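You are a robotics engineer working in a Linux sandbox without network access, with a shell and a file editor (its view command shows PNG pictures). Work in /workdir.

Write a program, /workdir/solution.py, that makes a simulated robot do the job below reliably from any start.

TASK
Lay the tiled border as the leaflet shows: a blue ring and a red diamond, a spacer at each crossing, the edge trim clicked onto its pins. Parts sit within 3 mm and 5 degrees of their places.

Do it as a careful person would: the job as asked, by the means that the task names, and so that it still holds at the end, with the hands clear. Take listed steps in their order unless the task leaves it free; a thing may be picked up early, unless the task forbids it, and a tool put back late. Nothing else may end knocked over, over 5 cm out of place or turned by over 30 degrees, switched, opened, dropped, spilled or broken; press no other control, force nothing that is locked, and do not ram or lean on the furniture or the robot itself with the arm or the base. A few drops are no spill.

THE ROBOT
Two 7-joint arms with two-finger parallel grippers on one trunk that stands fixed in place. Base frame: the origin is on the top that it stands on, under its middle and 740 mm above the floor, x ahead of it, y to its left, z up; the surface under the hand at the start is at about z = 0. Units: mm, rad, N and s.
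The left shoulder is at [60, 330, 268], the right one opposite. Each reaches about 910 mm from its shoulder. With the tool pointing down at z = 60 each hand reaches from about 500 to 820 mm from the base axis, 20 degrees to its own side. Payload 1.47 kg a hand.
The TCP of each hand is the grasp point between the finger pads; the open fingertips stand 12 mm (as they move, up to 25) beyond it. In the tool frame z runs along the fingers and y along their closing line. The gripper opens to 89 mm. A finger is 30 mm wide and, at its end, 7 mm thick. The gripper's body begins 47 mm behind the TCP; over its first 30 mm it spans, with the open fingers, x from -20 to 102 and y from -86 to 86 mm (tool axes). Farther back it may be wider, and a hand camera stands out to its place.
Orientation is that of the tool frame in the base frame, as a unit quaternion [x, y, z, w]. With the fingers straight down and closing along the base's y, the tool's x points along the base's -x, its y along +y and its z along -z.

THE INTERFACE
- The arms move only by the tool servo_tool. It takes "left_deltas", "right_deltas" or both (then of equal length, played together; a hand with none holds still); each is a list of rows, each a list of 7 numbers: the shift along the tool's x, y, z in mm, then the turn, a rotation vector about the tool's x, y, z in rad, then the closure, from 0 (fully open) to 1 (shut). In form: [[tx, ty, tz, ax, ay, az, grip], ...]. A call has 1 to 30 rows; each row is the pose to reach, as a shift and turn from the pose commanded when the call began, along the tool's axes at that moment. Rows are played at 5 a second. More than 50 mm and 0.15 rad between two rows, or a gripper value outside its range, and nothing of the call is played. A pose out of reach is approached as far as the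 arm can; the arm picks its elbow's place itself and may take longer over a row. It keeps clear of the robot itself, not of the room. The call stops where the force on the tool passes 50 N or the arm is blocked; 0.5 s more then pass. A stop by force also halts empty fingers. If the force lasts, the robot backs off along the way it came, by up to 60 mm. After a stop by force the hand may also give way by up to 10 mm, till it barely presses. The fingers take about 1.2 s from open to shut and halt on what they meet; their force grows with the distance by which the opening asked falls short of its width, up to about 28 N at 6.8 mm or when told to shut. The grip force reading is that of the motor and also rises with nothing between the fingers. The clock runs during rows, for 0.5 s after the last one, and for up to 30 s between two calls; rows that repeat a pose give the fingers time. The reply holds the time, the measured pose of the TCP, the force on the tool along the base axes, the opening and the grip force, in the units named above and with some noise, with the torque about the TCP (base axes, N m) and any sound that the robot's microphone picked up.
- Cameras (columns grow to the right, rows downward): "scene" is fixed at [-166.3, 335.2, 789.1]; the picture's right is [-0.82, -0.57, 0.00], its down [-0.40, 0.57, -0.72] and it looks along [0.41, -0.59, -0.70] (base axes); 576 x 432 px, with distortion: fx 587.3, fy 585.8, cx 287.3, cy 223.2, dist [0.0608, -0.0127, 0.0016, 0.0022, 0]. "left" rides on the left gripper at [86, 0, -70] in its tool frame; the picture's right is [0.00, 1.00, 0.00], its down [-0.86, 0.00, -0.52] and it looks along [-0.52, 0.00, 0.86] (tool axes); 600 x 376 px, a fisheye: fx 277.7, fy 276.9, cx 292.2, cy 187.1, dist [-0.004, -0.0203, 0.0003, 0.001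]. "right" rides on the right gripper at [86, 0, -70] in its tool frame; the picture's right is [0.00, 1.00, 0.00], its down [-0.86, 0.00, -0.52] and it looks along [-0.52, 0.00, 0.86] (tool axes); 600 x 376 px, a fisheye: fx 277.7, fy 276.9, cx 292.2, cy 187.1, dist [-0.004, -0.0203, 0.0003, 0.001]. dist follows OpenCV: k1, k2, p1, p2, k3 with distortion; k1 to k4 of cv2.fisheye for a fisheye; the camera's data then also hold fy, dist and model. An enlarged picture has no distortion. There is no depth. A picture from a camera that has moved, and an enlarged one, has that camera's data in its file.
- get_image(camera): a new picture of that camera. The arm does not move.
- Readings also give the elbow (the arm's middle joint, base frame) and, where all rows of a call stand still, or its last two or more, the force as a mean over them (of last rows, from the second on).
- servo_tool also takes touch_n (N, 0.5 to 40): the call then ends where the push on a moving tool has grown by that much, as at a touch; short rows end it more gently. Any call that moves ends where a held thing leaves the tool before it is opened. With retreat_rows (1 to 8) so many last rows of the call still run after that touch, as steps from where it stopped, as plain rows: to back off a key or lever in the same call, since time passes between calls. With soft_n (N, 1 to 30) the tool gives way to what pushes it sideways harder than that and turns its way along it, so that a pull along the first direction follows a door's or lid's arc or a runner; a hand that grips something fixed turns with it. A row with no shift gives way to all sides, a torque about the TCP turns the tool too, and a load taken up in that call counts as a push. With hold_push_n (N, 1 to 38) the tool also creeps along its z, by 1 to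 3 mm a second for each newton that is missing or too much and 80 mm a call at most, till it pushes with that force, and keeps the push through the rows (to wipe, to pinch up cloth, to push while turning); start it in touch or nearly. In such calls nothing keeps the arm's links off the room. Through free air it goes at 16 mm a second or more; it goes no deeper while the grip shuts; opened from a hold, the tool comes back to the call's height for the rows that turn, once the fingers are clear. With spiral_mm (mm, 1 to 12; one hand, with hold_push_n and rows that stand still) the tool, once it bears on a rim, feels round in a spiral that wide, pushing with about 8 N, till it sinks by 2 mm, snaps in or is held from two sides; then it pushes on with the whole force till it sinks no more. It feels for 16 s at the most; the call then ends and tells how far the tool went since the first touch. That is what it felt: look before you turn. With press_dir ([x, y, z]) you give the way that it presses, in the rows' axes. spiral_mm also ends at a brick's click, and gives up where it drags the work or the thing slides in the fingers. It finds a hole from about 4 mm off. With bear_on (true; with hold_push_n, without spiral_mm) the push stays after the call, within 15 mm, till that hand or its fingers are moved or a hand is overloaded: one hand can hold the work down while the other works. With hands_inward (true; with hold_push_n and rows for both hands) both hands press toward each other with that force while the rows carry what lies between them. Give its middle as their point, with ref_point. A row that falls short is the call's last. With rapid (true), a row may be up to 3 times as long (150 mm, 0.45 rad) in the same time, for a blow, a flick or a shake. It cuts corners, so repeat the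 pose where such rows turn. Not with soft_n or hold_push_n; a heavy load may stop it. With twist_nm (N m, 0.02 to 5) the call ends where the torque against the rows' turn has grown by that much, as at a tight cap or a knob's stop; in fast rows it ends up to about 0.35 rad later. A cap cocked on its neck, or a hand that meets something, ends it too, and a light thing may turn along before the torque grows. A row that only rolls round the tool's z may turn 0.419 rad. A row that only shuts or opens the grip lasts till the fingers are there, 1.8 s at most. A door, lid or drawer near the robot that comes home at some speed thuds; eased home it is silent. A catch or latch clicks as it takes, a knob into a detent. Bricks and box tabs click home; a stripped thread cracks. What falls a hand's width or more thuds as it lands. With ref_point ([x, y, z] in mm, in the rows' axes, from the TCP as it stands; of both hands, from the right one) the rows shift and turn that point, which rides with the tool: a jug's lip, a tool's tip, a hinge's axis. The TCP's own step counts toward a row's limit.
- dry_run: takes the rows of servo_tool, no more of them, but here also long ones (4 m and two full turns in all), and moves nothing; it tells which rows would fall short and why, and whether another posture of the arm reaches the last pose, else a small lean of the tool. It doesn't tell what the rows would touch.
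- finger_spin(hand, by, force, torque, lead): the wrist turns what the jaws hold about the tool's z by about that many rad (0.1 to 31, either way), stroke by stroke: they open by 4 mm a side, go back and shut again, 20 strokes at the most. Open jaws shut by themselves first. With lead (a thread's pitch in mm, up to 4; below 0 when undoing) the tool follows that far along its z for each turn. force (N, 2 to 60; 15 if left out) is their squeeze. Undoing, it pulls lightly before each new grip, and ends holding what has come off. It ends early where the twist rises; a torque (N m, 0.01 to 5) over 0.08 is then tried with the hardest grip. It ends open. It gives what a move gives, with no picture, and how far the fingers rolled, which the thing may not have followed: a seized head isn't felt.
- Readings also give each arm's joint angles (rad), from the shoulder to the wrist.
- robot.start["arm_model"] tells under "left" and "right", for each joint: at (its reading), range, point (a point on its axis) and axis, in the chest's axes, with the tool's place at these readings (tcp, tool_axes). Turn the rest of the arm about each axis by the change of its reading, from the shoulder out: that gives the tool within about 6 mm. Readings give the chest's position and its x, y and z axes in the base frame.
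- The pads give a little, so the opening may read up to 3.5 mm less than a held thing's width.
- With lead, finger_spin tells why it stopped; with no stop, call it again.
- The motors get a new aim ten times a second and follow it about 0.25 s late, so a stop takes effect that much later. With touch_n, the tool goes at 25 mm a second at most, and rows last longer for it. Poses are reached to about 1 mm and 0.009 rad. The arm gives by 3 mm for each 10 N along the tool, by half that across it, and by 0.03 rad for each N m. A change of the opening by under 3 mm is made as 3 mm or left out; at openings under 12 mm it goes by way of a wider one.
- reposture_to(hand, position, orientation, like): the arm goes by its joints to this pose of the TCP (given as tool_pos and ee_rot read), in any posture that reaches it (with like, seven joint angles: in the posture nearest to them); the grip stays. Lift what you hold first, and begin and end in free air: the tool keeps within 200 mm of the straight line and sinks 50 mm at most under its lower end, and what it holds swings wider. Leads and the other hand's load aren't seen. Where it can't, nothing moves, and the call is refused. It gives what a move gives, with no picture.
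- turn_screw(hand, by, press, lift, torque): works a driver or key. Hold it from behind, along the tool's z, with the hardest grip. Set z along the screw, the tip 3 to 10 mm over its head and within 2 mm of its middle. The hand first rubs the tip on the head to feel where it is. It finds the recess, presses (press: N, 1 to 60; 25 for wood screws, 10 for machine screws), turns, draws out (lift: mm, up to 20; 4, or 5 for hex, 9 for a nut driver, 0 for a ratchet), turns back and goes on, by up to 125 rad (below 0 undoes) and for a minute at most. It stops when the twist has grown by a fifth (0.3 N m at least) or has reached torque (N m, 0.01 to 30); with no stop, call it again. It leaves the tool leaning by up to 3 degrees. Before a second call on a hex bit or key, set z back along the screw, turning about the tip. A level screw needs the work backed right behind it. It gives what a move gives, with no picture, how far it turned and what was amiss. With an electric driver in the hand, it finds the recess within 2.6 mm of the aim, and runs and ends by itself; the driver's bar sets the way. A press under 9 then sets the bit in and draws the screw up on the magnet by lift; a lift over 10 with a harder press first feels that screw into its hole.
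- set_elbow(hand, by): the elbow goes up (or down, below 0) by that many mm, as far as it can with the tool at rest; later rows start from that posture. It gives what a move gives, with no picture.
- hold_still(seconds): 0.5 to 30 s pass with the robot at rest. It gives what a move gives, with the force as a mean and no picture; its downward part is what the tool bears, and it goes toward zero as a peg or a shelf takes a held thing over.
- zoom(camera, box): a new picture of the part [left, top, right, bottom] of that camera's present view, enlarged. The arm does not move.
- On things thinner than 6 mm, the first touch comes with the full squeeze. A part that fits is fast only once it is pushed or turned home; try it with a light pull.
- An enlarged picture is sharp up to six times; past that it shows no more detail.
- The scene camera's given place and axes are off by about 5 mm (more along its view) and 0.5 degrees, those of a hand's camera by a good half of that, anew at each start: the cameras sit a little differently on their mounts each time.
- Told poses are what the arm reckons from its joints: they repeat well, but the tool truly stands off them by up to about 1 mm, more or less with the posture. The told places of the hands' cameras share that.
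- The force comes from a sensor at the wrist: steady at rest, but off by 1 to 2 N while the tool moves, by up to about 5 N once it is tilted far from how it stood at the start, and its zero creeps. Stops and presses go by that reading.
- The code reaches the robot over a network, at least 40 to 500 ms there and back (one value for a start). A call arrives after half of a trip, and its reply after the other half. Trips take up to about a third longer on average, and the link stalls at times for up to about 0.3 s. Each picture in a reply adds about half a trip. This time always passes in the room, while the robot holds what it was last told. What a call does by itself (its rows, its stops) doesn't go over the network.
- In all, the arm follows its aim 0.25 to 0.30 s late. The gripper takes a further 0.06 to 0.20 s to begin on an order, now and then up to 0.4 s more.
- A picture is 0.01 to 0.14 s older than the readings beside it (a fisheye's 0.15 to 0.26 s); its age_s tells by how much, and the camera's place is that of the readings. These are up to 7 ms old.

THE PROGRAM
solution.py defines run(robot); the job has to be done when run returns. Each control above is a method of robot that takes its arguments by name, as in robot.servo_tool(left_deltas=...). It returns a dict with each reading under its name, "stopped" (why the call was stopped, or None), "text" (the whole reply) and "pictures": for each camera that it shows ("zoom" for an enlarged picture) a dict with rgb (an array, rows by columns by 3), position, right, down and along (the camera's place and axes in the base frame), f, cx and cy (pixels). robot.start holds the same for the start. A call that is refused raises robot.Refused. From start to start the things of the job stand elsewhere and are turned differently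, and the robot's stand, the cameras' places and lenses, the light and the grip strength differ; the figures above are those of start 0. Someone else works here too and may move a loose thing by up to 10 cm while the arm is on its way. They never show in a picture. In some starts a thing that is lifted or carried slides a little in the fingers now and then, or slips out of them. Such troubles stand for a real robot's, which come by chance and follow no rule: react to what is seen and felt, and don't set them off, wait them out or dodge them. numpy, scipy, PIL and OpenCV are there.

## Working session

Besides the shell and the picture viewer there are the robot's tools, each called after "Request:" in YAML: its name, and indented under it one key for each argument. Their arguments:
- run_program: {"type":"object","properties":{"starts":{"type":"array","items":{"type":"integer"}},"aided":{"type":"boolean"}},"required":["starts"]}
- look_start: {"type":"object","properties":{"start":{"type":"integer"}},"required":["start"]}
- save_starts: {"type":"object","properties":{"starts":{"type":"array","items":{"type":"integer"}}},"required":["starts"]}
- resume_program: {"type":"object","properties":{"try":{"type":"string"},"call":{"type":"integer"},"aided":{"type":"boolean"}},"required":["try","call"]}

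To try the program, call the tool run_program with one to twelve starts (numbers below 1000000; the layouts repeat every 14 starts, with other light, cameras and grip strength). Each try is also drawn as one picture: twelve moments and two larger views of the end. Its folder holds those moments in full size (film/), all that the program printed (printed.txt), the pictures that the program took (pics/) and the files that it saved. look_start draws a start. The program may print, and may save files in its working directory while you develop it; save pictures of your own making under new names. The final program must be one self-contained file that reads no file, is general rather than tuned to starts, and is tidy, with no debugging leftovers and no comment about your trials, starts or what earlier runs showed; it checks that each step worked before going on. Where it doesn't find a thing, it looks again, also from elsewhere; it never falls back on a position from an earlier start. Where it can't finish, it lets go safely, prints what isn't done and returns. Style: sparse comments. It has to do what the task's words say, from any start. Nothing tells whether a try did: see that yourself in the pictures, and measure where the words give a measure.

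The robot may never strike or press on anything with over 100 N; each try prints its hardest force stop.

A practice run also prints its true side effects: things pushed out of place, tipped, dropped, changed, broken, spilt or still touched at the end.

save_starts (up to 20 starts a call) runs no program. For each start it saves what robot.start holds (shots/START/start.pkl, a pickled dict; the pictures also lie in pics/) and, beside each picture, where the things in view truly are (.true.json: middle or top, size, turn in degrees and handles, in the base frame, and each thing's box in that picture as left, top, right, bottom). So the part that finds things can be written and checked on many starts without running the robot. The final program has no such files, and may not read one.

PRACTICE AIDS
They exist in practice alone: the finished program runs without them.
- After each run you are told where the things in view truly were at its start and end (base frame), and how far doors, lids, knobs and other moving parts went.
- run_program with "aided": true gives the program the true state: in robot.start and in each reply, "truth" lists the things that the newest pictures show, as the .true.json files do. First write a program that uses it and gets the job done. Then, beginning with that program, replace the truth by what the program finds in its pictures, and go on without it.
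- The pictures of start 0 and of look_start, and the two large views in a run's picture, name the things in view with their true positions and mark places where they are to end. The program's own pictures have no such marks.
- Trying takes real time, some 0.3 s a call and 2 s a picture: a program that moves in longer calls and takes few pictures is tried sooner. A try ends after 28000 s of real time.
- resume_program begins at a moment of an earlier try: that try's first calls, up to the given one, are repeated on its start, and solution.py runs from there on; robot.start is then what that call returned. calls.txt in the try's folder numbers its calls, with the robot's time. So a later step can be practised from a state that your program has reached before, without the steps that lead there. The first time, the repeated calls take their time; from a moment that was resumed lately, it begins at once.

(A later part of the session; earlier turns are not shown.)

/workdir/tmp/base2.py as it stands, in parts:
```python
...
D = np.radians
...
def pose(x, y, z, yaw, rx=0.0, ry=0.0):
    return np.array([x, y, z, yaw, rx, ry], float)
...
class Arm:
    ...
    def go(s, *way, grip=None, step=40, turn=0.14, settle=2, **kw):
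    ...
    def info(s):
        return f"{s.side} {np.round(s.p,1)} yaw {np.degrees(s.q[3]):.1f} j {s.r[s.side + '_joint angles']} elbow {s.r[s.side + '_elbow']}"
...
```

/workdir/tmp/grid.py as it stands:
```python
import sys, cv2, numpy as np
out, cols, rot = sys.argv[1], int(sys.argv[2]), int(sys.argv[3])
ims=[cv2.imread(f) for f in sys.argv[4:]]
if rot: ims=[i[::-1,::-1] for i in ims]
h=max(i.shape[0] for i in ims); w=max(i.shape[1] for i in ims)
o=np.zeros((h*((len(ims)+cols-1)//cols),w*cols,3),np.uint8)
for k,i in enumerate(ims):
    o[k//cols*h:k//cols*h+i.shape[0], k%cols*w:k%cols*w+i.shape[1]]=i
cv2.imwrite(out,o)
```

```bash
cd /workdir; R=runs/006_start0; cat $R/printed.txt | cut -c1-300 | tr -d "'"; python3 tmp/grid.py tmp/g1.png 3 0 $R/park150.png $R/park60.png $R/park220.png
```

```text
left [299.3 199.9 329.7] yaw 59.9 j [0.518, -0.71, -0.014, 2.354, -0.009, 1.494, -1.588] elbow [-70.8, 405.8, 524.0]
right [ 318.9 -259.6  119.6] yaw 89.8 j [-0.417, -0.714, 0.742, 2.854, 0.578, 0.941, 1.395] elbow [-74.1, -231.8, 514.9]
x 0.2 [[0.7, -0.9, 0.4], [0.0, 0.0, -0.1], [0.0, 0.0, 0.0], [0.9, 0.6, -0.1], [0.0, 0.0, 0.0], [0.0, 0.0, 0.0], [0.0, 0.0, 0.0], [0.0, 0.0, 0.0]]
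x 0.3 [[1.3, -0.3, -0.2], [0.0, -0.1, 0.0], [0.0, 0.0, 0.0], [0.0, 0.0, 0.0], [1.0, 0.6, 0.1], [0.0, 0.0, 0.0], [0.4, -0.5, 0.2], [0.0, -0.1, -0.1]]
x 0.5 [[0.9, 0.3, -0.1], [0.0, -0.1, 0.0], [1.5, 0.1, -0.1], [-0.1, 0.0, 0.0], [0.0, 0.0, 0.0], [1.4, -0.5, 0.0], [0.0, -0.1, -0.1], [0.8, 0.8, -0.2]]
x 0.8 [[0.0, 0.0, 0.0], [1.5, -0.3, 0.2], [1.4, -0.3, -0.2], [0.0, 0.1, 0.1], [0.7, 0.3, 0.0], [1.3, 0.1, 0.8], [-0.1, 0.0, -0.1], [1.4, -0.2, 0.2]]
detour [[0.1, 0.0, -0.3], [0.3, 0.1, -0.2], [0.5, -0.1, -0.3], [0.4, 0.1, -0.1], [0.0, 0.0, 0.0], [0.1, 0.1, -0.1], [0.2, 0.1, 0.1], [0.3, 0.0, 0.0]]
z 2 [[0.1, -0.2, 2.5, 0.0, 0.0, 0.0], [0.1, 0.1, -2.6, 0.0, 0.0, 0.0], [0.3, -0.1, 2.3, 0.0, 0.0, 0.0], [-0.1, 0.0, -1.4, 0.0, 0.0, 0.0], [0.0, 0.2, 1.3, 0.0, 0.0, 0.0], [-0.5, -0.2, -1.3, 0.0, 0.0, 0.0]]
z 4 [[0.5, 0.1, 3.5, 0.0, 0.0, 0.0], [0.0, 0.1, -4.3, 0.0, 0.0, 0.0], [0.0, 0.0, 4.2, 0.0, 0.0, 0.0], [0.0, -0.3, -4.2, 0.0, 0.0, 0.0], [0.0, 0.1, 4.2, 0.0, 0.0, 0.0], [0.3, 0.2, -3.7, 0.0, 0.0, 0.0]]
z 10 [[-0.9, -0.2, 10.0, 0.0, 0.0, 0.0], [0.2, 0.1, -10.2, 0.0, 0.0, 0.0], [0.4, 0.4, 10.2, 0.0, 0.0, 0.0], [-0.4, -0.5, -9.6, 0.0, 0.0, 0.0], [0.1, 0.1, 9.9, 0.0, 0.0, 0.0], [-0.2, -0.4, -10.4, 0.0, 0.0, 0.0]]
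yaw 0.15 [[0.1, 0.0, 0.1, 0.0, 0.0, 0.0], [0.9, 0.8, 0.0, 0.6, 0.0, 0.0], [0.0, 0.0, 0.0, 0.0, 0.0, 0.0], [0.0, 0.0, 0.0, 0.0, 0.0, 0.0], [-1.0, -0.5, 0.1, 0.5, 0.0, 0.0], [0.1, 0.0, 0.0, 0.0, 0.0, 0.0]]
yaw 0.3 [[0.0, 0.1, -0.1, 0.6, -0.0, 0.0], [0.0, -0.1, 0.0, 0.0, 0.0, 0.0], [-0.1, 0.1, 0.0, 0.5, 0.0, 0.0], [0.1, -0.1, 0.0, 0.0, 0.0, 0.0], [0.0, 0.1, -0.1, 0.5, 0.0, 0.0], [0.0, 0.0, 0.0, 0.5, 0.0, 0.0]]
yaw 0.6 [[-0.1, 0.0, -0.1, 0.5, 0.0, 0.0], [0.0, 0.0, -0.1, 0.5, 0.1, -0.1], [0.9, 0.5, -0.1, 0.6, -0.1, 0.1], [-0.2, -0.1, 0.0, 0.6, 0.0, 0.0], [0.0, 0.0, -0.1, 0.5, 0.0, 0.0], [0.0, -0.1, 0.0, 0.7, 0.1, -0.1]]
right [ 339.7 -329.9  120.1] yaw 180.0 j [-0.293, -0.529, 0.316, 2.843, 0.222, 0.817, -0.171] elbow [-34.8, -284.1, 546.0]
r 150 [(15, B32), (45, J69), (90, J52), (135, J54), (180, J54), (225, J54), (270, J52), (315, J54), (345, B27)]
r 165 [(15, B18), (45, J46), (90, J26), (135, J26), (180, J26), (225, J26), (270, J26), (315, J26), (345, B12)]
r 180 [(15, B68), (45, B20), (90, B20), (135, B20), (180, ok), (225, ok), (270, ok), (315, ok), (345, ok)]
r 200 [(15, J23), (45, ok), (90, ok), (135, ok), (180, ok), (225, ok), (270, ok), (315, ok), (345, ok)]
r 220 [(15, ok), (45, ok), (90, ok), (135, ok), (180, ok), (225, ok), (270, ok), (315, ok), (345, ok)]
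r 120 tilt 0.2 [(15, B52), (45, J17), (135, B4), (180, B9), (225, B4), (315, B4), (345, B45)]
r 120 tilt 0.35 [(15, B28), (45, B6), (135, B6), (180, ok), (225, B6), (315, B6), (345, B31)]
r 120 tilt 0.5 [(15, B49), (45, B8), (135, B8), (180, ok), (225, B8), (315, B8), (345, B8)]
r 135 tilt 0.2 [(15, B28), (45, J47), (135, B14), (180, ok), (225, B12), (315, B14), (345, B28)]
r 135 tilt 0.35 [(15, B8), (45, ok), (135, ok), (180, ok), (225, ok), (315, ok), (345, B12)]
r 135 tilt 0.5 [(15, ok), (45, ok), (135, ok), (180, ok), (225, ok), (315, ok), (345, ok)]
r 150 tilt 0.2 [(15, B10), (45, ok), (135, ok), (180, ok), (225, ok), (315, ok), (345, B11)]
r 150 tilt 0.35 [(15, ok), (45, ok), (135, ok), (180, ok), (225, ok), (315, ok), (345, ok)]
r 150 tilt 0.5 [(15, ok), (45, ok), (135, ok), (180, ok), (225, ok), (315, ok), (345, ok)]
right [ 149.4 -680.3  299.7] yaw 80.0 j [-1.119, -0.405, -0.168, 2.225, -0.07, 1.316, 0.489] elbow [21.8, -272.9, 558.0]
left [ 300.2 -100.1  149.9] yaw 90.0 j [0.614, 0.183, 0.464, 2.075, -0.099, 0.904, -0.438] elbow [128.0, 253.1, 548.1]
right [ 149.5 -680.2  299.7] yaw 80.0 j [-1.119, -0.407, -0.168, 2.227, -0.07, 1.316, 0.489] elbow [21.8, -272.9, 558.0]
[160, -284] [(-45, A82), (0, A82), (90, A82), (180, A82), (225, A82), (262, A82)] tilt [(90, 0.3, A38), (255, -0.3, A30)]
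[156, -315] [(-45, A105), (0, A105), (90, A105), (180, A105), (225, A105), (262, A105)] tilt [(90, 0.3, A74), (255, -0.3, A74)]
[156, -235] [(-45, A47), (0, A47), (90, A47), (180, A47), (225, A47), (262, A47)] tilt [(90, 0.3, ok), (255, -0.3, ok)]
[88, -229] [(-45, A93), (0, A93), (90, A93), (180, A93), (225, A94), (262, A94)] tilt [(90, 0.3, A40), (255, -0.3, ok)]
[88, -200] [(-45, A70), (0, A70), (90, A70), (180, A70), (225, A70), (262, A70)] tilt [(90, 0.3, A20), (255, -0.3, ok)]
[250, -320] [(-45, ok), (0, ok), (90, ok), (180, ok), (225, ok), (262, ok)] tilt [(90, 0.3, ok), (255, -0.3, ok)]
right [ -60.6 -680.3  299.9] yaw 40.1 j [-1.422, -0.408, -0.4, 2.201, -0.161, 1.318, 0.689] elbow [29.0, -261.9, 556.2]
[160, -284] [(-45, A80), (0, A80), (90, A80), (180, A79), (225, A79), (262, A79)] tilt [(90, 0.3, A29), (255, -0.3, A15)]
[156, -315] [(-45, A102), (0, A101), (90, A101), (180, A101), (225, A101), (262, A101)] tilt [(90, 0.3, A67), (255, -0.3, A53)]
[156, -235] [(-45, A50), (0, A51), (90, A51), (180, A51), (225, A51), (262, A51)] tilt [(90, 0.3, ok), (255, -0.3, ok)]
[88, -229] [(-45, A94), (0, A94), (90, A93), (180, A93), (225, A93), (262, A93)] tilt [(90, 0.3, A43), (255, -0.3, ok)]
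[88, -200] [(-45, A64), (0, A64), (90, A64), (180, A63), (225, A63), (262, A64)] tilt [(90, 0.3, A23), (255, -0.3, ok)]
[250, -320] [(-45, ok), (0, ok), (90, ok), (180, ok), (225, ok), (262, ok)] tilt [(90, 0.3, ok), (255, -0.3, ok)]
right [-220.8 -560.4  300.1] yaw -0.1 j [-1.74, -0.485, -0.578, 2.21, -0.264, 1.356, 0.939] elbow [48.0, -228.8, 548.1]
[160, -284] [(-45, A88), (0, A88), (90, A88), (180, A88), (225, A88), (262, A88)] tilt [(90, 0.3, A30), (255, -0.3, A18)]
[156, -315] [(-45, A113), (0, A113), (90, A113), (180, A113), (225, A113), (262, A113)] tilt [(90, 0.3, A70), (255, -0.3, A60)]
[156, -235] [(-45, A52), (0, A51), (90, A51), (180, A52), (225, A52), (262, A52)] tilt [(90, 0.3, ok), (255, -0.3, ok)]
[88, -229] [(-45, A86), (0, A86), (90, A86), (180, A86), (225, A86), (262, A86)] tilt [(90, 0.3, A46), (255, -0.3, ok)]
[88, -200] [(-45, A43), (0, A44), (90, A46), (180, A46), (225, A46), (262, A46)] tilt [(90, 0.3, A24), (255, -0.3, ok)]
[250, -320] [(-45, ok), (0, ok), (90, ok), (180, ok), (225, ok), (262, ok)] tilt [(90, 0.3, ok), (255, -0.3, ok)]
```

View /workdir/tmp/g1.png

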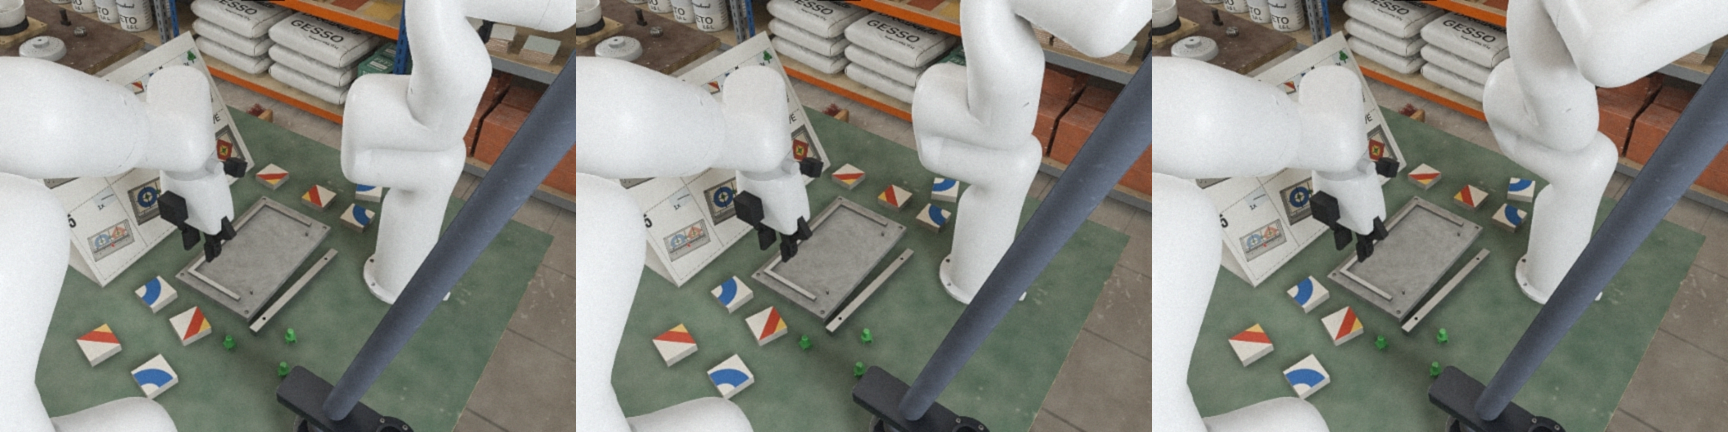

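```bash
cd /workdir; cat tmp/base2.py > solution.py; cat >> solution.py <<'E'
def run(robot):
    L, R = Arm(robot, 'left'), Arm(robot, 'right')
    log = open('log.txt', 'w'); out = {}
    def snap(a, n):
        pic = robot.get_image(camera=a.side)['pictures'][a.side]; pic['q'] = a.q.copy(); out[n] = pic
        print(n, a.info(), file=log)
    R.go(pose(300, R.q[1], max(R.q[2], 250), D(20)), pose(300, -620, 250, D(90))); snap(R, 'A')
    L.go(pose(330, L.q[1], max(L.q[2], 250), D(10)), pose(300, -120, 250, D(90))); snap(L, 'E')
    L.go(pose(300, 0, 250, D(180))); snap(L, 'G')
    L.go(pose(300, -100, 250, D(270))); snap(L, 'F')
    L.go(pose(320, 250, 330, D(200)))
    R.go(pose(300, -400, 250, D(90))); snap(R, 'B')
    R.go(pose(320, -330, 250, D(180))); snap(R, 'D')
    R.go(pose(300, -330, 250, D(270))); snap(R, 'C')
    pickle.dump(out, open('views.pkl', 'wb'))
E
```

```text
(no output)
```

Request:
run_program:
  starts: [14,15,16,17,18,19,20]

```text
start 14: the program ran to its end; ended at 30 s after 15 calls; force stops 0; side effects: none; picture: runs/007_start14/film.png
truly, at the start (base frame, mm): blue cement tile middle [381.0, -54.0, 8.0], turned -10.0 degrees; blue cement tile middle [215.0, -500.0, 8.0], turned -68.0 degrees; blue cement tile middle [271.0, 63.0, 8.0], turned 74.0 degrees; blue cement tile middle [194.0, -414.0, 8.0], turned -179.0 degrees; red cement tile middle [402.0, -422.0, 8.0], turned 85.0 degrees; red cement tile middle [289.0, -38.0, 8.0], turned 157.0 degrees; red cement tile middle [285.0, -420.0, 8.0], turned -2.0 degrees; red cement tile middle [383.0, 71.0, 8.0], turned -107.0 degrees; green cross spacer middle [143.0, -113.0, 13.0], turned -90.0 degrees; green cross spacer middle [117.0, -57.0, 13.0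], turned -96.0 degrees; green cross spacer middle [215.0, -47.0, 13.0], turned -63.0 degrees; front edge trim middle [189.0, -198.0, 8.0], turned -94.0 degrees; leaflet middle [562.0, -228.0, 133.0], turned -92.0 degrees; red handwheel middle [360.0, 230.0, 11.0], turned -90.0 degrees; chrome cover dome middle [275.0, 190.0, 12.0], turned -90.0 degrees; brass bonnet middle [190.0, 205.0, 29.0], turned -90.0 degrees
truly, at the end (base frame, mm): blue cement tile middle [381.0, -54.0, 8.0], turned -10.0 degrees; blue cement tile middle [215.0, -500.0, 8.0], turned -68.0 degrees; blue cement tile middle [271.0, 63.0, 8.0], turned 74.0 degrees; blue cement tile middle [194.0, -414.0, 8.0], turned -179.0 degrees; red cement tile middle [402.0, -422.0, 8.0], turned 85.0 degrees; red cement tile middle [289.0, -38.0, 8.0], turned 157.0 degrees; red cement tile middle [285.0, -420.0, 8.0], turned -2.0 degrees; red cement tile middle [383.0, 71.0, 8.0], turned -107.0 degrees; green cross spacer middle [143.0, -113.0, 13.0], turned -90.0 degrees; green cross spacer middle [117.0, -57.0, 13.0], turned -96.0 degrees; green cross spacer middle [215.0, -47.0, 13.0], turned -63.0 degrees; front edge trim middle [189.0, -198.0, 8.0], turned -94.0 degrees; red handwheel middle [360.0, 230.0, 11.0], turned -90.0 degrees; leaflet middle [562.0, -228.0, 133.0], turned -92.0 degrees; chrome cover dome middle [275.0, 190.0, 12.0], turned -90.0 degrees; brass bonnet middle [190.0, 205.0, 29.0], turned -90.0 degrees

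start 15: the program ran to its end; ended at 29 s after 15 calls; force stops 0; side effects: none; picture: runs/007_start15/film.png
truly, at the start (base frame, mm): blue cement tile middle [373.0, -44.0, 8.0], turned 1.0 degrees; blue cement tile middle [370.0, -543.0, 8.0], turned -89.0 degrees; blue cement tile middle [288.0, 73.0, 8.0], turned 82.0 degrees; blue cement tile middle [219.0, -443.0, 8.0], turned -177.0 degrees; red cement tile middle [373.0, -466.0, 8.0], turned 86.0 degrees; red cement tile middle [266.0, -6.0, 8.0], turned 176.0 degrees; red cement tile middle [294.0, -430.0, 8.0], turned 1.0 degrees; red cement tile middle [385.0, 53.0, 8.0], turned -94.0 degrees; green cross spacer middle [202.0, -70.0, 13.0], turned -54.0 degrees; green cross spacer middle [107.0, -22.0, 13.0], turned -75.0 degrees; green cross spacer middle [143.0, 91.0, 13.0], turned -64.0 degrees; front edge trim middle [196.0, -228.0, 8.0], turned -90.0 degrees; leaflet middle [533.0, -273.0, 133.0], turned -91.0 degrees; chrome cover dome middle [275.0, 190.0, 12.0], turned -90.0 degrees; red handwheel middle [360.0, 230.0, 11.0], turned -90.0 degrees; brass bonnet middle [190.0, 205.0, 29.0], turned -90.0 degrees
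truly, at the end (base frame, mm): blue cement tile middle [373.0, -44.0, 8.0], turned 1.0 degrees; blue cement tile middle [370.0, -543.0, 8.0], turned -89.0 degrees; blue cement tile middle [288.0, 73.0, 8.0], turned 82.0 degrees; blue cement tile middle [219.0, -443.0, 8.0], turned -177.0 degrees; red cement tile middle [373.0, -466.0, 8.0], turned 86.0 degrees; red cement tile middle [266.0, -6.0, 8.0], turned 176.0 degrees; red cement tile middle [294.0, -430.0, 8.0], turned 1.0 degrees; red cement tile middle [385.0, 53.0, 8.0], turned -94.0 degrees; green cross spacer middle [202.0, -70.0, 13.0], turned -54.0 degrees; green cross spacer middle [107.0, -22.0, 13.0], turned -75.0 degrees; green cross spacer middle [143.0, 91.0, 13.0], turned -64.0 degrees; front edge trim middle [196.0, -228.0, 8.0], turned -90.0 degrees; leaflet middle [533.0, -273.0, 133.0], turned -91.0 degrees; red handwheel middle [360.0, 230.0, 11.0], turned -90.0 degrees; chrome cover dome middle [275.0, 190.0, 12.0], turned -90.0 degrees; blue index button middle [270.0, 275.0, 7.0], turned -90.0 degrees

start 16: the program ran to its end; ended at 28 s after 15 calls; force stops 0; side effects: none; picture: runs/007_start16/film.png
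truly, at the start (base frame, mm): blue cement tile middle [378.0, -57.0, 8.0], turned 2.0 degrees; blue cement tile middle [316.0, -514.0, 8.0], turned -85.0 degrees; blue cement tile middle [273.0, 37.0, 8.0], turned 99.0 degrees; blue cement tile middle [220.0, -417.0, 8.0], turned -151.0 degrees; red cement tile middle [405.0, -435.0, 8.0], turned 101.0 degrees; red cement tile middle [290.0, -48.0, 8.0], turned 172.0 degrees; red cement tile middle [298.0, -432.0, 8.0], turned 4.0 degrees; red cement tile middle [370.0, 91.0, 8.0], turned -105.0 degrees; green cross spacer middle [180.0, -58.0, 13.0], turned -106.0 degrees; green cross spacer middle [110.0, -80.0, 13.0], turned -85.0 degrees; green cross spacer middle [205.0, 109.0, 13.0], turned -76.0 degrees; front edge trim middle [166.0, -216.0, 8.0], turned -87.0 degrees; leaflet middle [551.0, -165.0, 133.0], turned -84.0 degrees; red handwheel middle [360.0, 230.0, 11.0], turned -90.0 degrees; chrome cover dome middle [275.0, 190.0, 12.0], turned -90.0 degrees; brass bonnet middle [190.0, 205.0, 29.0], turned -90.0 degrees
truly, at the end (base frame, mm): blue cement tile middle [378.0, -57.0, 8.0], turned 2.0 degrees; blue cement tile middle [316.0, -514.0, 8.0], turned -85.0 degrees; blue cement tile middle [273.0, 37.0, 8.0], turned 99.0 degrees; blue cement tile middle [220.0, -417.0, 8.0], turned -151.0 degrees; red cement tile middle [405.0, -435.0, 8.0], turned 101.0 degrees; red cement tile middle [290.0, -48.0, 8.0], turned 172.0 degrees; red cement tile middle [298.0, -432.0, 8.0], turned 4.0 degrees; red cement tile middle [370.0, 91.0, 8.0], turned -105.0 degrees; green cross spacer middle [180.0, -58.0, 13.0], turned -106.0 degrees; green cross spacer middle [110.0, -80.0, 13.0], turned -85.0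 degrees; green cross spacer middle [205.0, 109.0, 13.0], turned -76.0 degrees; front edge trim middle [166.0, -216.0, 8.0], turned -87.0 degrees; red handwheel middle [360.0, 230.0, 11.0], turned -90.0 degrees; chrome cover dome middle [275.0, 190.0, 12.0], turned -90.0 degrees; leaflet middle [551.0, -165.0, 133.0], turned -84.0 degrees; brass bonnet middle [190.0, 205.0, 29.0], turned -90.0 degrees

start 17: the program ran to its end; ended at 27 s after 15 calls; force stops 0; side effects: none; picture: runs/007_start17/film.png
truly, at the start (base frame, mm): blue cement tile middle [390.0, -40.0, 8.0], turned 3.0 degrees; blue cement tile middle [305.0, -509.0, 8.0], turned -86.0 degrees; blue cement tile middle [314.0, 79.0, 8.0], turned 104.0 degrees; blue cement tile middle [219.0, -467.0, 8.0], turned -179.0 degrees; red cement tile middle [379.0, -453.0, 8.0], turned 73.0 degrees; red cement tile middle [283.0, -1.0, 8.0], turned 176.0 degrees; red cement tile middle [292.0, -410.0, 8.0], turned -7.0 degrees; red cement tile middle [447.0, 53.0, 8.0], turned -59.0 degrees; green cross spacer middle [227.0, -61.0, 13.0], turned -90.0 degrees; green cross spacer middle [159.0, 33.0, 13.0], turned -106.0 degrees; green cross spacer middle [75.0, -66.0, 13.0], turned -75.0 degrees; front edge trim middle [169.0, -177.0, 8.0], turned -86.0 degrees; leaflet middle [531.0, -225.0, 133.0], turned -90.0 degrees; red handwheel middle [360.0, 230.0, 11.0], turned -90.0 degrees; chrome cover dome middle [275.0, 190.0, 12.0], turned -90.0 degrees
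truly, at the end (base frame, mm): blue cement tile middle [390.0, -40.0, 8.0], turned 3.0 degrees; blue cement tile middle [305.0, -509.0, 8.0], turned -86.0 degrees; blue cement tile middle [314.0, 79.0, 8.0], turned 104.0 degrees; blue cement tile middle [219.0, -467.0, 8.0], turned -179.0 degrees; red cement tile middle [379.0, -453.0, 8.0], turned 73.0 degrees; red cement tile middle [283.0, -1.0, 8.0], turned 176.0 degrees; red cement tile middle [292.0, -410.0, 8.0], turned -7.0 degrees; red cement tile middle [447.0, 53.0, 8.0], turned -59.0 degrees; green cross spacer middle [227.0, -61.0, 13.0], turned -90.0 degrees; green cross spacer middle [159.0, 33.0, 13.0], turned -106.0 degrees; green cross spacer middle [75.0, -66.0, 13.0], turned -75.0 degrees; front edge trim middle [169.0, -177.0, 8.0], turned -86.0 degrees; leaflet middle [531.0, -225.0, 133.0], turned -90.0 degrees; red handwheel middle [360.0, 230.0, 11.0], turned -90.0 degrees; chrome cover dome middle [275.0, 190.0, 12.0], turned -90.0 degrees; blue index button middle [270.0, 275.0, 7.0], turned -90.0 degrees

start 18: the program ran to its end; ended at 27 s after 15 calls; force stops 0; side effects: none; picture: runs/007_start18/film.png
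truly, at the start (base frame, mm): blue cement tile middle [429.0, -94.0, 8.0], turned 18.0 degrees; blue cement tile middle [413.0, -586.0, 8.0], turned -76.0 degrees; blue cement tile middle [368.0, -16.0, 8.0], turned 89.0 degrees; blue cement tile middle [238.0, -504.0, 8.0], turned -165.0 degrees; red cement tile middle [443.0, -458.0, 8.0], turned 90.0 degrees; red cement tile middle [333.0, -97.0, 8.0], turned -169.0 degrees; red cement tile middle [337.0, -498.0, 8.0], turned -27.0 degrees; red cement tile middle [579.0, -60.0, 8.0], turned -93.0 degrees; green cross spacer middle [262.0, -119.0, 13.0], turned -68.0 degrees; green cross spacer middle [184.0, -106.0, 13.0], turned -54.0 degrees; green cross spacer middle [155.0, -6.0, 13.0], turned -50.0 degrees; front edge trim middle [178.0, -249.0, 8.0], turned -80.0 degrees; chrome cover dome middle [325.0, 140.0, 12.0], turned -90.0 degrees; red handwheel middle [410.0, 180.0, 11.0], turned -90.0 degrees; leaflet middle [601.0, -320.0, 133.0], turned -95.0 degrees; brass bonnet middle [240.0, 155.0, 29.0], turned -90.0 degrees
truly, at the end (base frame, mm): blue cement tile middle [429.0, -94.0, 8.0], turned 18.0 degrees; blue cement tile middle [413.0, -586.0, 8.0], turned -76.0 degrees; blue cement tile middle [368.0, -16.0, 8.0], turned 89.0 degrees; blue cement tile middle [238.0, -504.0, 8.0], turned -165.0 degrees; red cement tile middle [443.0, -458.0, 8.0], turned 90.0 degrees; red cement tile middle [333.0, -97.0, 8.0], turned -169.0 degrees; red cement tile middle [337.0, -498.0, 8.0], turned -27.0 degrees; red cement tile middle [579.0, -60.0, 8.0], turned -93.0 degrees; green cross spacer middle [262.0, -119.0, 13.0], turned -68.0 degrees; green cross spacer middle [184.0, -106.0, 13.0], turned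 -54.0 degrees; green cross spacer middle [155.0, -6.0, 13.0], turned -50.0 degrees; front edge trim middle [178.0, -249.0, 8.0], turned -80.0 degrees; chrome cover dome middle [325.0, 140.0, 12.0], turned -90.0 degrees; brass bonnet middle [240.0, 155.0, 29.0], turned -90.0 degrees; red handwheel middle [410.0, 180.0, 11.0], turned -90.0 degrees; leaflet middle [601.0, -320.0, 133.0], turned -95.0 degrees

start 19: the program ran to its end; ended at 29 s after 15 calls; force stops 0; side effects: none; picture: runs/007_start19/film.png
truly, at the start (base frame, mm): blue cement tile middle [379.0, -25.0, 8.0], turned -8.0 degrees; blue cement tile middle [227.0, -496.0, 8.0], turned -103.0 degrees; blue cement tile middle [289.0, 92.0, 8.0], turned 70.0 degrees; blue cement tile middle [176.0, -417.0, 8.0], turned 164.0 degrees; red cement tile middle [380.0, -421.0, 8.0], turned 88.0 degrees; red cement tile middle [278.0, -26.0, 8.0], turned 164.0 degrees; red cement tile middle [282.0, -409.0, 8.0], turned -14.0 degrees; red cement tile middle [396.0, 49.0, 8.0], turned -91.0 degrees; green cross spacer middle [192.0, -96.0, 13.0], turned -101.0 degrees; green cross spacer middle [137.0, -52.0, 13.0], turned -69.0 degrees; green cross spacer middle [109.0, 23.0, 13.0], turned -92.0 degrees; front edge trim middle [180.0, -258.0, 8.0], turned -95.0 degrees; leaflet middle [560.0, -195.0, 133.0], turned -93.0 degrees; chrome cover dome middle [275.0, 190.0, 12.0], turned -90.0 degrees; red handwheel middle [360.0, 230.0, 11.0], turned -90.0 degrees; brass bonnet middle [190.0, 205.0, 29.0], turned -90.0 degrees
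truly, at the end (base frame, mm): blue cement tile middle [379.0, -25.0, 8.0], turned -8.0 degrees; blue cement tile middle [227.0, -496.0, 8.0], turned -103.0 degrees; blue cement tile middle [289.0, 92.0, 8.0], turned 70.0 degrees; blue cement tile middle [176.0, -417.0, 8.0], turned 164.0 degrees; red cement tile middle [380.0, -421.0, 8.0], turned 88.0 degrees; red cement tile middle [278.0, -26.0, 8.0], turned 164.0 degrees; red cement tile middle [282.0, -409.0, 8.0], turned -14.0 degrees; red cement tile middle [396.0, 49.0, 8.0], turned -91.0 degrees; green cross spacer middle [192.0, -96.0, 13.0], turned -101.0 degrees; green cross spacer middle [137.0, -52.0, 13.0], turned -69.0 degrees; green cross spacer middle [109.0, 23.0, 13.0], turned -92.0 degrees; front edge trim middle [180.0, -258.0, 8.0], turned -95.0 degrees; red handwheel middle [360.0, 230.0, 11.0], turned -90.0 degrees; chrome cover dome middle [275.0, 190.0, 12.0], turned -90.0 degrees; leaflet middle [560.0, -195.0, 133.0], turned -93.0 degrees; brass bonnet middle [190.0, 205.0, 29.0], turned -90.0 degrees

start 20: the program ran to its end; ended at 32 s after 15 calls; force stops 0; side effects: none; picture: runs/007_start20/film.png
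truly, at the start (base frame, mm): blue cement tile middle [384.0, -143.0, 8.0], turned -5.0 degrees; blue cement tile middle [404.0, -630.0, 8.0], turned -63.0 degrees; blue cement tile middle [307.0, -14.0, 8.0], turned 78.0 degrees; blue cement tile middle [100.0, -458.0, 8.0], turned -143.0 degrees; red cement tile middle [411.0, -524.0, 8.0], turned 91.0 degrees; red cement tile middle [285.0, -100.0, 8.0], turned -149.0 degrees; red cement tile middle [303.0, -532.0, 8.0], turned -37.0 degrees; red cement tile middle [424.0, -20.0, 8.0], turned -61.0 degrees; green cross spacer middle [219.0, -145.0, 13.0], turned -77.0 degrees; green cross spacer middle [184.0, -79.0, 13.0], turned -66.0 degrees; green cross spacer middle [153.0, -123.0, 13.0], turned -74.0 degrees; front edge trim middle [160.0, -284.0, 8.0], turned -98.0 degrees; leaflet middle [552.0, -287.0, 133.0], turned -89.0 degrees; chrome cover dome middle [275.0, 90.0, 12.0], turned -90.0 degrees; red handwheel middle [360.0, 130.0, 11.0], turned -90.0 degrees; brass bonnet middle [190.0, 105.0, 29.0], turned -90.0 degrees
truly, at the end (base frame, mm): blue cement tile middle [384.0, -143.0, 8.0], turned -5.0 degrees; blue cement tile middle [404.0, -630.0, 8.0], turned -63.0 degrees; blue cement tile middle [307.0, -14.0, 8.0], turned 78.0 degrees; blue cement tile middle [100.0, -458.0, 8.0], turned -143.0 degrees; red cement tile middle [411.0, -524.0, 8.0], turned 91.0 degrees; red cement tile middle [285.0, -100.0, 8.0], turned -149.0 degrees; red cement tile middle [303.0, -532.0, 8.0], turned -37.0 degrees; red cement tile middle [424.0, -20.0, 8.0], turned -61.0 degrees; green cross spacer middle [219.0, -145.0, 13.0], turned -77.0 degrees; green cross spacer middle [184.0, -79.0, 13.0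], turned -66.0 degrees; green cross spacer middle [153.0, -123.0, 13.0], turned -74.0 degrees; front edge trim middle [160.0, -284.0, 8.0], turned -98.0 degrees; leaflet middle [552.0, -287.0, 133.0], turned -89.0 degrees; blue index button middle [270.0, 175.0, 7.0], turned -90.0 degrees; red handwheel middle [360.0, 130.0, 11.0], turned -90.0 degrees; chrome cover dome middle [275.0, 90.0, 12.0], turned -90.0 degrees
```

Request:
run_program:
  starts: [21,22,23,24,25,26,27]

```text
start 21: the program ran to its end; ended at 27 s after 15 calls; force stops 0; side effects: none; picture: runs/008_start21/film.png
truly, at the start (base frame, mm): blue cement tile middle [450.0, -77.0, 8.0], turned 10.0 degrees; blue cement tile middle [362.0, -569.0, 8.0], turned -61.0 degrees; blue cement tile middle [333.0, 17.0, 8.0], turned 120.0 degrees; blue cement tile middle [170.0, -449.0, 8.0], turned -176.0 degrees; red cement tile middle [449.0, -503.0, 8.0], turned 87.0 degrees; red cement tile middle [333.0, -100.0, 8.0], turned 170.0 degrees; red cement tile middle [264.0, -465.0, 8.0], turned -26.0 degrees; red cement tile middle [462.0, 26.0, 8.0], turned -101.0 degrees; green cross spacer middle [270.0, -102.0, 13.0], turned -68.0 degrees; green cross spacer middle [192.0, -56.0, 13.0], turned -75.0 degrees; green cross spacer middle [228.0, 22.0, 13.0], turned -79.0 degrees; front edge trim middle [209.0, -248.0, 8.0], turned -85.0 degrees; chrome cover dome middle [325.0, 140.0, 12.0], turned -90.0 degrees; red handwheel middle [410.0, 180.0, 11.0], turned -90.0 degrees; leaflet middle [602.0, -254.0, 133.0], turned -92.0 degrees; brass bonnet middle [240.0, 155.0, 29.0], turned -90.0 degrees
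truly, at the end (base frame, mm): blue cement tile middle [450.0, -77.0, 8.0], turned 10.0 degrees; blue cement tile middle [362.0, -569.0, 8.0], turned -61.0 degrees; blue cement tile middle [333.0, 17.0, 8.0], turned 120.0 degrees; blue cement tile middle [170.0, -449.0, 8.0], turned -176.0 degrees; red cement tile middle [449.0, -503.0, 8.0], turned 87.0 degrees; red cement tile middle [333.0, -100.0, 8.0], turned 170.0 degrees; red cement tile middle [264.0, -465.0, 8.0], turned -26.0 degrees; red cement tile middle [462.0, 26.0, 8.0], turned -101.0 degrees; green cross spacer middle [270.0, -102.0, 13.0], turned -68.0 degrees; green cross spacer middle [192.0, -56.0, 13.0], turned -75.0 degrees; green cross spacer middle [228.0, 22.0, 13.0], turned -79.0 degrees; front edge trim middle [209.0, -248.0, 8.0], turned -85.0 degrees; blue index button middle [320.0, 225.0, 7.0], turned -90.0 degrees; chrome cover dome middle [325.0, 140.0, 12.0], turned -90.0 degrees; brass bonnet middle [240.0, 155.0, 29.0], turned -90.0 degrees; red handwheel middle [410.0, 180.0, 11.0], turned -90.0 degrees

start 22: the program ran to its end; ended at 30 s after 15 calls; force stops 0; side effects: none; picture: runs/008_start22/film.png
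truly, at the start (base frame, mm): blue cement tile middle [429.0, -91.0, 8.0], turned -1.0 degrees; blue cement tile middle [458.0, -573.0, 8.0], turned -101.0 degrees; blue cement tile middle [336.0, 17.0, 8.0], turned 87.0 degrees; blue cement tile middle [275.0, -525.0, 8.0], turned 173.0 degrees; red cement tile middle [457.0, -473.0, 8.0], turned 90.0 degrees; red cement tile middle [337.0, -54.0, 8.0], turned -174.0 degrees; red cement tile middle [386.0, -516.0, 8.0], turned 5.0 degrees; red cement tile middle [496.0, -13.0, 8.0], turned -51.0 degrees; green cross spacer middle [236.0, -147.0, 13.0], turned -72.0 degrees; green cross spacer middle [334.0, -112.0, 13.0], turned -52.0 degrees; green cross spacer middle [235.0, -102.0, 13.0], turned -66.0 degrees; front edge trim middle [216.0, -349.0, 8.0], turned -73.0 degrees; leaflet middle [606.0, -275.0, 133.0], turned -90.0 degrees; chrome cover dome middle [325.0, 140.0, 12.0], turned -90.0 degrees; red handwheel middle [410.0, 180.0, 11.0], turned -90.0 degrees; brass bonnet middle [240.0, 155.0, 29.0], turned -90.0 degrees
truly, at the end (base frame, mm): blue cement tile middle [429.0, -91.0, 8.0], turned -1.0 degrees; blue cement tile middle [458.0, -573.0, 8.0], turned -101.0 degrees; blue cement tile middle [336.0, 17.0, 8.0], turned 87.0 degrees; blue cement tile middle [275.0, -525.0, 8.0], turned 173.0 degrees; red cement tile middle [457.0, -473.0, 8.0], turned 90.0 degrees; red cement tile middle [337.0, -54.0, 8.0], turned -174.0 degrees; red cement tile middle [386.0, -516.0, 8.0], turned 5.0 degrees; red cement tile middle [496.0, -13.0, 8.0], turned -51.0 degrees; green cross spacer middle [236.0, -147.0, 13.0], turned -72.0 degrees; green cross spacer middle [334.0, -112.0, 13.0], turned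 -52.0 degrees; green cross spacer middle [235.0, -102.0, 13.0], turned -66.0 degrees; front edge trim middle [216.0, -349.0, 8.0], turned -73.0 degrees; chrome cover dome middle [325.0, 140.0, 12.0], turned -90.0 degrees; brass bonnet middle [240.0, 155.0, 29.0], turned -90.0 degrees; red handwheel middle [410.0, 180.0, 11.0], turned -90.0 degrees; leaflet middle [606.0, -275.0, 133.0], turned -90.0 degrees

start 23: the program ran to its end; ended at 26 s after 15 calls; force stops 0; side effects: none; picture: runs/008_start23/film.png
truly, at the start (base frame, mm): blue cement tile middle [408.0, -39.0, 8.0], turned -5.0 degrees; blue cement tile middle [363.0, -514.0, 8.0], turned -117.0 degrees; blue cement tile middle [279.0, 34.0, 8.0], turned 80.0 degrees; blue cement tile middle [189.0, -448.0, 8.0], turned -146.0 degrees; red cement tile middle [396.0, -393.0, 8.0], turned 108.0 degrees; red cement tile middle [297.0, -51.0, 8.0], turned 179.0 degrees; red cement tile middle [275.0, -453.0, 8.0], turned 7.0 degrees; red cement tile middle [373.0, 101.0, 8.0], turned -86.0 degrees; green cross spacer middle [175.0, -38.0, 13.0], turned -73.0 degrees; green cross spacer middle [243.0, -36.0, 13.0], turned -95.0 degrees; green cross spacer middle [153.0, 54.0, 13.0], turned -42.0 degrees; front edge trim middle [155.0, -281.0, 8.0], turned -89.0 degrees; leaflet middle [555.0, -197.0, 133.0], turned -91.0 degrees; chrome cover dome middle [275.0, 190.0, 12.0], turned -90.0 degrees; red handwheel middle [360.0, 230.0, 11.0], turned -90.0 degrees; brass bonnet middle [190.0, 205.0, 29.0], turned -90.0 degrees
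truly, at the end (base frame, mm): blue cement tile middle [408.0, -39.0, 8.0], turned -5.0 degrees; blue cement tile middle [363.0, -514.0, 8.0], turned -117.0 degrees; blue cement tile middle [279.0, 34.0, 8.0], turned 80.0 degrees; blue cement tile middle [189.0, -448.0, 8.0], turned -146.0 degrees; red cement tile middle [396.0, -393.0, 8.0], turned 108.0 degrees; red cement tile middle [297.0, -51.0, 8.0], turned 179.0 degrees; red cement tile middle [275.0, -453.0, 8.0], turned 7.0 degrees; red cement tile middle [373.0, 101.0, 8.0], turned -86.0 degrees; green cross spacer middle [175.0, -38.0, 13.0], turned -73.0 degrees; green cross spacer middle [243.0, -36.0, 13.0], turned -95.0 degrees; green cross spacer middle [153.0, 54.0, 13.0], turned -42.0 degrees; front edge trim middle [155.0, -281.0, 8.0], turned -89.0 degrees; red handwheel middle [360.0, 230.0, 11.0], turned -90.0 degrees; chrome cover dome middle [275.0, 190.0, 12.0], turned -90.0 degrees; leaflet middle [555.0, -197.0, 133.0], turned -91.0 degrees; blue index button middle [270.0, 275.0, 7.0], turned -90.0 degrees

start 24: the program ran to its end; ended at 28 s after 15 calls; force stops 0; side effects: none; picture: runs/008_start24/film.png
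truly, at the start (base frame, mm): blue cement tile middle [375.0, -52.0, 8.0], turned 2.0 degrees; blue cement tile middle [201.0, -517.0, 8.0], turned -61.0 degrees; blue cement tile middle [293.0, 92.0, 8.0], turned 80.0 degrees; blue cement tile middle [186.0, -441.0, 8.0], turned 176.0 degrees; red cement tile middle [396.0, -471.0, 8.0], turned 92.0 degrees; red cement tile middle [307.0, -12.0, 8.0], turned -174.0 degrees; red cement tile middle [299.0, -456.0, 8.0], turned 7.0 degrees; red cement tile middle [413.0, 47.0, 8.0], turned -79.0 degrees; green cross spacer middle [105.0, -121.0, 13.0], turned -59.0 degrees; green cross spacer middle [136.0, -17.0, 13.0], turned -113.0 degrees; green cross spacer middle [223.0, 14.0, 13.0], turned -59.0 degrees; front edge trim middle [157.0, -267.0, 8.0], turned -89.0 degrees; leaflet middle [545.0, -223.0, 133.0], turned -92.0 degrees; red handwheel middle [360.0, 230.0, 11.0], turned -90.0 degrees; chrome cover dome middle [275.0, 190.0, 12.0], turned -90.0 degrees; brass bonnet middle [190.0, 205.0, 29.0], turned -90.0 degrees
truly, at the end (base frame, mm): blue cement tile middle [375.0, -52.0, 8.0], turned 2.0 degrees; blue cement tile middle [201.0, -517.0, 8.0], turned -61.0 degrees; blue cement tile middle [293.0, 92.0, 8.0], turned 80.0 degrees; blue cement tile middle [186.0, -441.0, 8.0], turned 176.0 degrees; red cement tile middle [396.0, -471.0, 8.0], turned 92.0 degrees; red cement tile middle [307.0, -12.0, 8.0], turned -174.0 degrees; red cement tile middle [299.0, -456.0, 8.0], turned 7.0 degrees; red cement tile middle [413.0, 47.0, 8.0], turned -79.0 degrees; green cross spacer middle [105.0, -121.0, 13.0], turned -59.0 degrees; green cross spacer middle [136.0, -17.0, 13.0], turned -113.0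 degrees; green cross spacer middle [223.0, 14.0, 13.0], turned -59.0 degrees; front edge trim middle [157.0, -267.0, 8.0], turned -89.0 degrees; leaflet middle [545.0, -223.0, 133.0], turned -92.0 degrees; red handwheel middle [360.0, 230.0, 11.0], turned -90.0 degrees; chrome cover dome middle [275.0, 190.0, 12.0], turned -90.0 degrees

start 25: the program ran to its end; ended at 32 s after 15 calls; force stops 0; side effects: none; picture: runs/008_start25/film.png
truly, at the start (base frame, mm): blue cement tile middle [396.0, -33.0, 8.0], turned -20.0 degrees; blue cement tile middle [324.0, -539.0, 8.0], turned -101.0 degrees; blue cement tile middle [276.0, 85.0, 8.0], turned 90.0 degrees; blue cement tile middle [189.0, -425.0, 8.0], turned 158.0 degrees; red cement tile middle [399.0, -465.0, 8.0], turned 89.0 degrees; red cement tile middle [274.0, -11.0, 8.0], turned 161.0 degrees; red cement tile middle [269.0, -456.0, 8.0], turned -4.0 degrees; red cement tile middle [407.0, 65.0, 8.0], turned -99.0 degrees; green cross spacer middle [151.0, -71.0, 13.0], turned -106.0 degrees; green cross spacer middle [101.0, -38.0, 13.0], turned -49.0 degrees; green cross spacer middle [164.0, -1.0, 13.0], turned -72.0 degrees; front edge trim middle [170.0, -235.0, 8.0], turned -92.0 degrees; leaflet middle [571.0, -302.0, 133.0], turned -90.0 degrees; chrome cover dome middle [275.0, 190.0, 12.0], turned -90.0 degrees; red handwheel middle [360.0, 230.0, 11.0], turned -90.0 degrees; brass bonnet middle [190.0, 205.0, 29.0], turned -90.0 degrees
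truly, at the end (base frame, mm): blue cement tile middle [396.0, -33.0, 8.0], turned -20.0 degrees; blue cement tile middle [324.0, -539.0, 8.0], turned -101.0 degrees; blue cement tile middle [276.0, 85.0, 8.0], turned 90.0 degrees; blue cement tile middle [189.0, -425.0, 8.0], turned 158.0 degrees; red cement tile middle [399.0, -465.0, 8.0], turned 89.0 degrees; red cement tile middle [274.0, -11.0, 8.0], turned 161.0 degrees; red cement tile middle [269.0, -456.0, 8.0], turned -4.0 degrees; red cement tile middle [407.0, 65.0, 8.0], turned -99.0 degrees; green cross spacer middle [151.0, -71.0, 13.0], turned -106.0 degrees; green cross spacer middle [101.0, -38.0, 13.0], turned -49.0 degrees; green cross spacer middle [164.0, -1.0, 13.0], turned -72.0 degrees; front edge trim middle [170.0, -235.0, 8.0], turned -92.0 degrees; leaflet middle [571.0, -302.0, 133.0], turned -90.0 degrees; red handwheel middle [360.0, 230.0, 11.0], turned -90.0 degrees; chrome cover dome middle [275.0, 190.0, 12.0], turned -90.0 degrees; brass bonnet middle [190.0, 205.0, 29.0], turned -90.0 degrees

start 26: the program ran to its end; ended at 26 s after 15 calls; force stops 0; side effects: none; picture: runs/008_start26/film.png
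truly, at the start (base frame, mm): blue cement tile middle [390.0, -140.0, 8.0], turned 5.0 degrees; blue cement tile middle [191.0, -633.0, 8.0], turned -123.0 degrees; blue cement tile middle [272.0, -13.0, 8.0], turned 101.0 degrees; blue cement tile middle [173.0, -526.0, 8.0], turned 168.0 degrees; red cement tile middle [397.0, -497.0, 8.0], turned 102.0 degrees; red cement tile middle [317.0, -93.0, 8.0], turned -166.0 degrees; red cement tile middle [294.0, -522.0, 8.0], turned -10.0 degrees; red cement tile middle [410.0, -35.0, 8.0], turned -112.0 degrees; green cross spacer middle [88.0, -229.0, 13.0], turned -86.0 degrees; green cross spacer middle [211.0, -171.0, 13.0], turned -66.0 degrees; green cross spacer middle [255.0, -76.0, 13.0], turned -85.0 degrees; front edge trim middle [156.0, -315.0, 8.0], turned -82.0 degrees; leaflet middle [555.0, -344.0, 133.0], turned -85.0 degrees; red handwheel middle [360.0, 130.0, 11.0], turned -90.0 degrees; chrome cover dome middle [275.0, 90.0, 12.0], turned -90.0 degrees; brass bonnet middle [190.0, 105.0, 29.0], turned -90.0 degrees
truly, at the end (base frame, mm): blue cement tile middle [390.0, -140.0, 8.0], turned 5.0 degrees; blue cement tile middle [191.0, -633.0, 8.0], turned -123.0 degrees; blue cement tile middle [272.0, -13.0, 8.0], turned 101.0 degrees; blue cement tile middle [173.0, -526.0, 8.0], turned 168.0 degrees; red cement tile middle [397.0, -497.0, 8.0], turned 102.0 degrees; red cement tile middle [317.0, -93.0, 8.0], turned -166.0 degrees; red cement tile middle [294.0, -522.0, 8.0], turned -10.0 degrees; red cement tile middle [410.0, -35.0, 8.0], turned -112.0 degrees; green cross spacer middle [88.0, -229.0, 13.0], turned -86.0 degrees; green cross spacer middle [211.0, -171.0, 13.0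], turned -66.0 degrees; green cross spacer middle [255.0, -76.0, 13.0], turned -85.0 degrees; front edge trim middle [156.0, -315.0, 8.0], turned -82.0 degrees; leaflet middle [555.0, -344.0, 133.0], turned -85.0 degrees; blue index button middle [270.0, 175.0, 7.0], turned -90.0 degrees; red handwheel middle [360.0, 130.0, 11.0], turned -90.0 degrees; chrome cover dome middle [275.0, 90.0, 12.0], turned -90.0 degrees

start 27: the program ran to its end; ended at 28 s after 15 calls; force stops 0; side effects: none; picture: runs/008_start27/film.png
truly, at the start (base frame, mm): blue cement tile middle [423.0, -94.0, 8.0], turned -1.0 degrees; blue cement tile middle [262.0, -581.0, 8.0], turned -88.0 degrees; blue cement tile middle [327.0, 23.0, 8.0], turned 82.0 degrees; blue cement tile middle [195.0, -476.0, 8.0], turned -170.0 degrees; red cement tile middle [436.0, -477.0, 8.0], turned 99.0 degrees; red cement tile middle [344.0, -82.0, 8.0], turned -162.0 degrees; red cement tile middle [346.0, -509.0, 8.0], turned 16.0 degrees; red cement tile middle [472.0, 17.0, 8.0], turned -107.0 degrees; green cross spacer middle [208.0, -119.0, 13.0], turned -70.0 degrees; green cross spacer middle [206.0, -40.0, 13.0], turned -75.0 degrees; green cross spacer middle [154.0, -11.0, 13.0], turned -41.0 degrees; front edge trim middle [179.0, -264.0, 8.0], turned -91.0 degrees; leaflet middle [600.0, -250.0, 133.0], turned -96.0 degrees; chrome cover dome middle [325.0, 140.0, 12.0], turned -90.0 degrees; red handwheel middle [410.0, 180.0, 11.0], turned -90.0 degrees; brass bonnet middle [240.0, 155.0, 29.0], turned -90.0 degrees
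truly, at the end (base frame, mm): blue cement tile middle [423.0, -94.0, 8.0], turned -1.0 degrees; blue cement tile middle [262.0, -581.0, 8.0], turned -88.0 degrees; blue cement tile middle [327.0, 23.0, 8.0], turned 82.0 degrees; blue cement tile middle [195.0, -476.0, 8.0], turned -170.0 degrees; red cement tile middle [436.0, -477.0, 8.0], turned 99.0 degrees; red cement tile middle [344.0, -82.0, 8.0], turned -162.0 degrees; red cement tile middle [346.0, -509.0, 8.0], turned 16.0 degrees; red cement tile middle [472.0, 17.0, 8.0], turned -107.0 degrees; green cross spacer middle [208.0, -119.0, 13.0], turned -70.0 degrees; green cross spacer middle [206.0, -40.0, 13.0], turned -75.0 degrees; green cross spacer middle [154.0, -11.0, 13.0], turned -41.0 degrees; front edge trim middle [179.0, -264.0, 8.0], turned -91.0 degrees; blue index button middle [320.0, 225.0, 7.0], turned -90.0 degrees; chrome cover dome middle [325.0, 140.0, 12.0], turned -90.0 degrees; brass bonnet middle [240.0, 155.0, 29.0], turned -90.0 degrees; red handwheel middle [410.0, 180.0, 11.0], turned -90.0 degrees
```

Request:
save_starts:
  starts: [14,15,16,17,18,19,20,21,22,23,24,25,26,27]

```text
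shots/14: start.pkl, pics/000_scene.true.json, pics/000_right.true.json, pics/000_left.true.json
shots/15: start.pkl, pics/000_scene.true.json, pics/000_right.true.json, pics/000_left.true.json
shots/16: start.pkl, pics/000_scene.true.json, pics/000_right.true.json, pics/000_left.true.json
shots/17: start.pkl, pics/000_scene.true.json, pics/000_right.true.json, pics/000_left.true.json
shots/18: start.pkl, pics/000_scene.true.json, pics/000_right.true.json, pics/000_left.true.json
shots/19: start.pkl, pics/000_scene.true.json, pics/000_right.true.json, pics/000_left.true.json
shots/20: start.pkl, pics/000_scene.true.json, pics/000_right.true.json, pics/000_left.true.json
shots/21: start.pkl, pics/000_scene.true.json, pics/000_right.true.json, pics/000_left.true.json
shots/22: start.pkl, pics/000_scene.true.json, pics/000_right.true.json, pics/000_left.true.json
shots/23: start.pkl, pics/000_scene.true.json, pics/000_right.true.json, pics/000_left.true.json
shots/24: start.pkl, pics/000_scene.true.json, pics/000_right.true.json, pics/000_left.true.json
shots/25: start.pkl, pics/000_scene.true.json, pics/000_right.true.json, pics/000_left.true.json
shots/26: start.pkl, pics/000_scene.true.json, pics/000_right.true.json, pics/000_left.true.json
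shots/27: start.pkl, pics/000_scene.true.json, pics/000_right.true.json, pics/000_left.true.json
```

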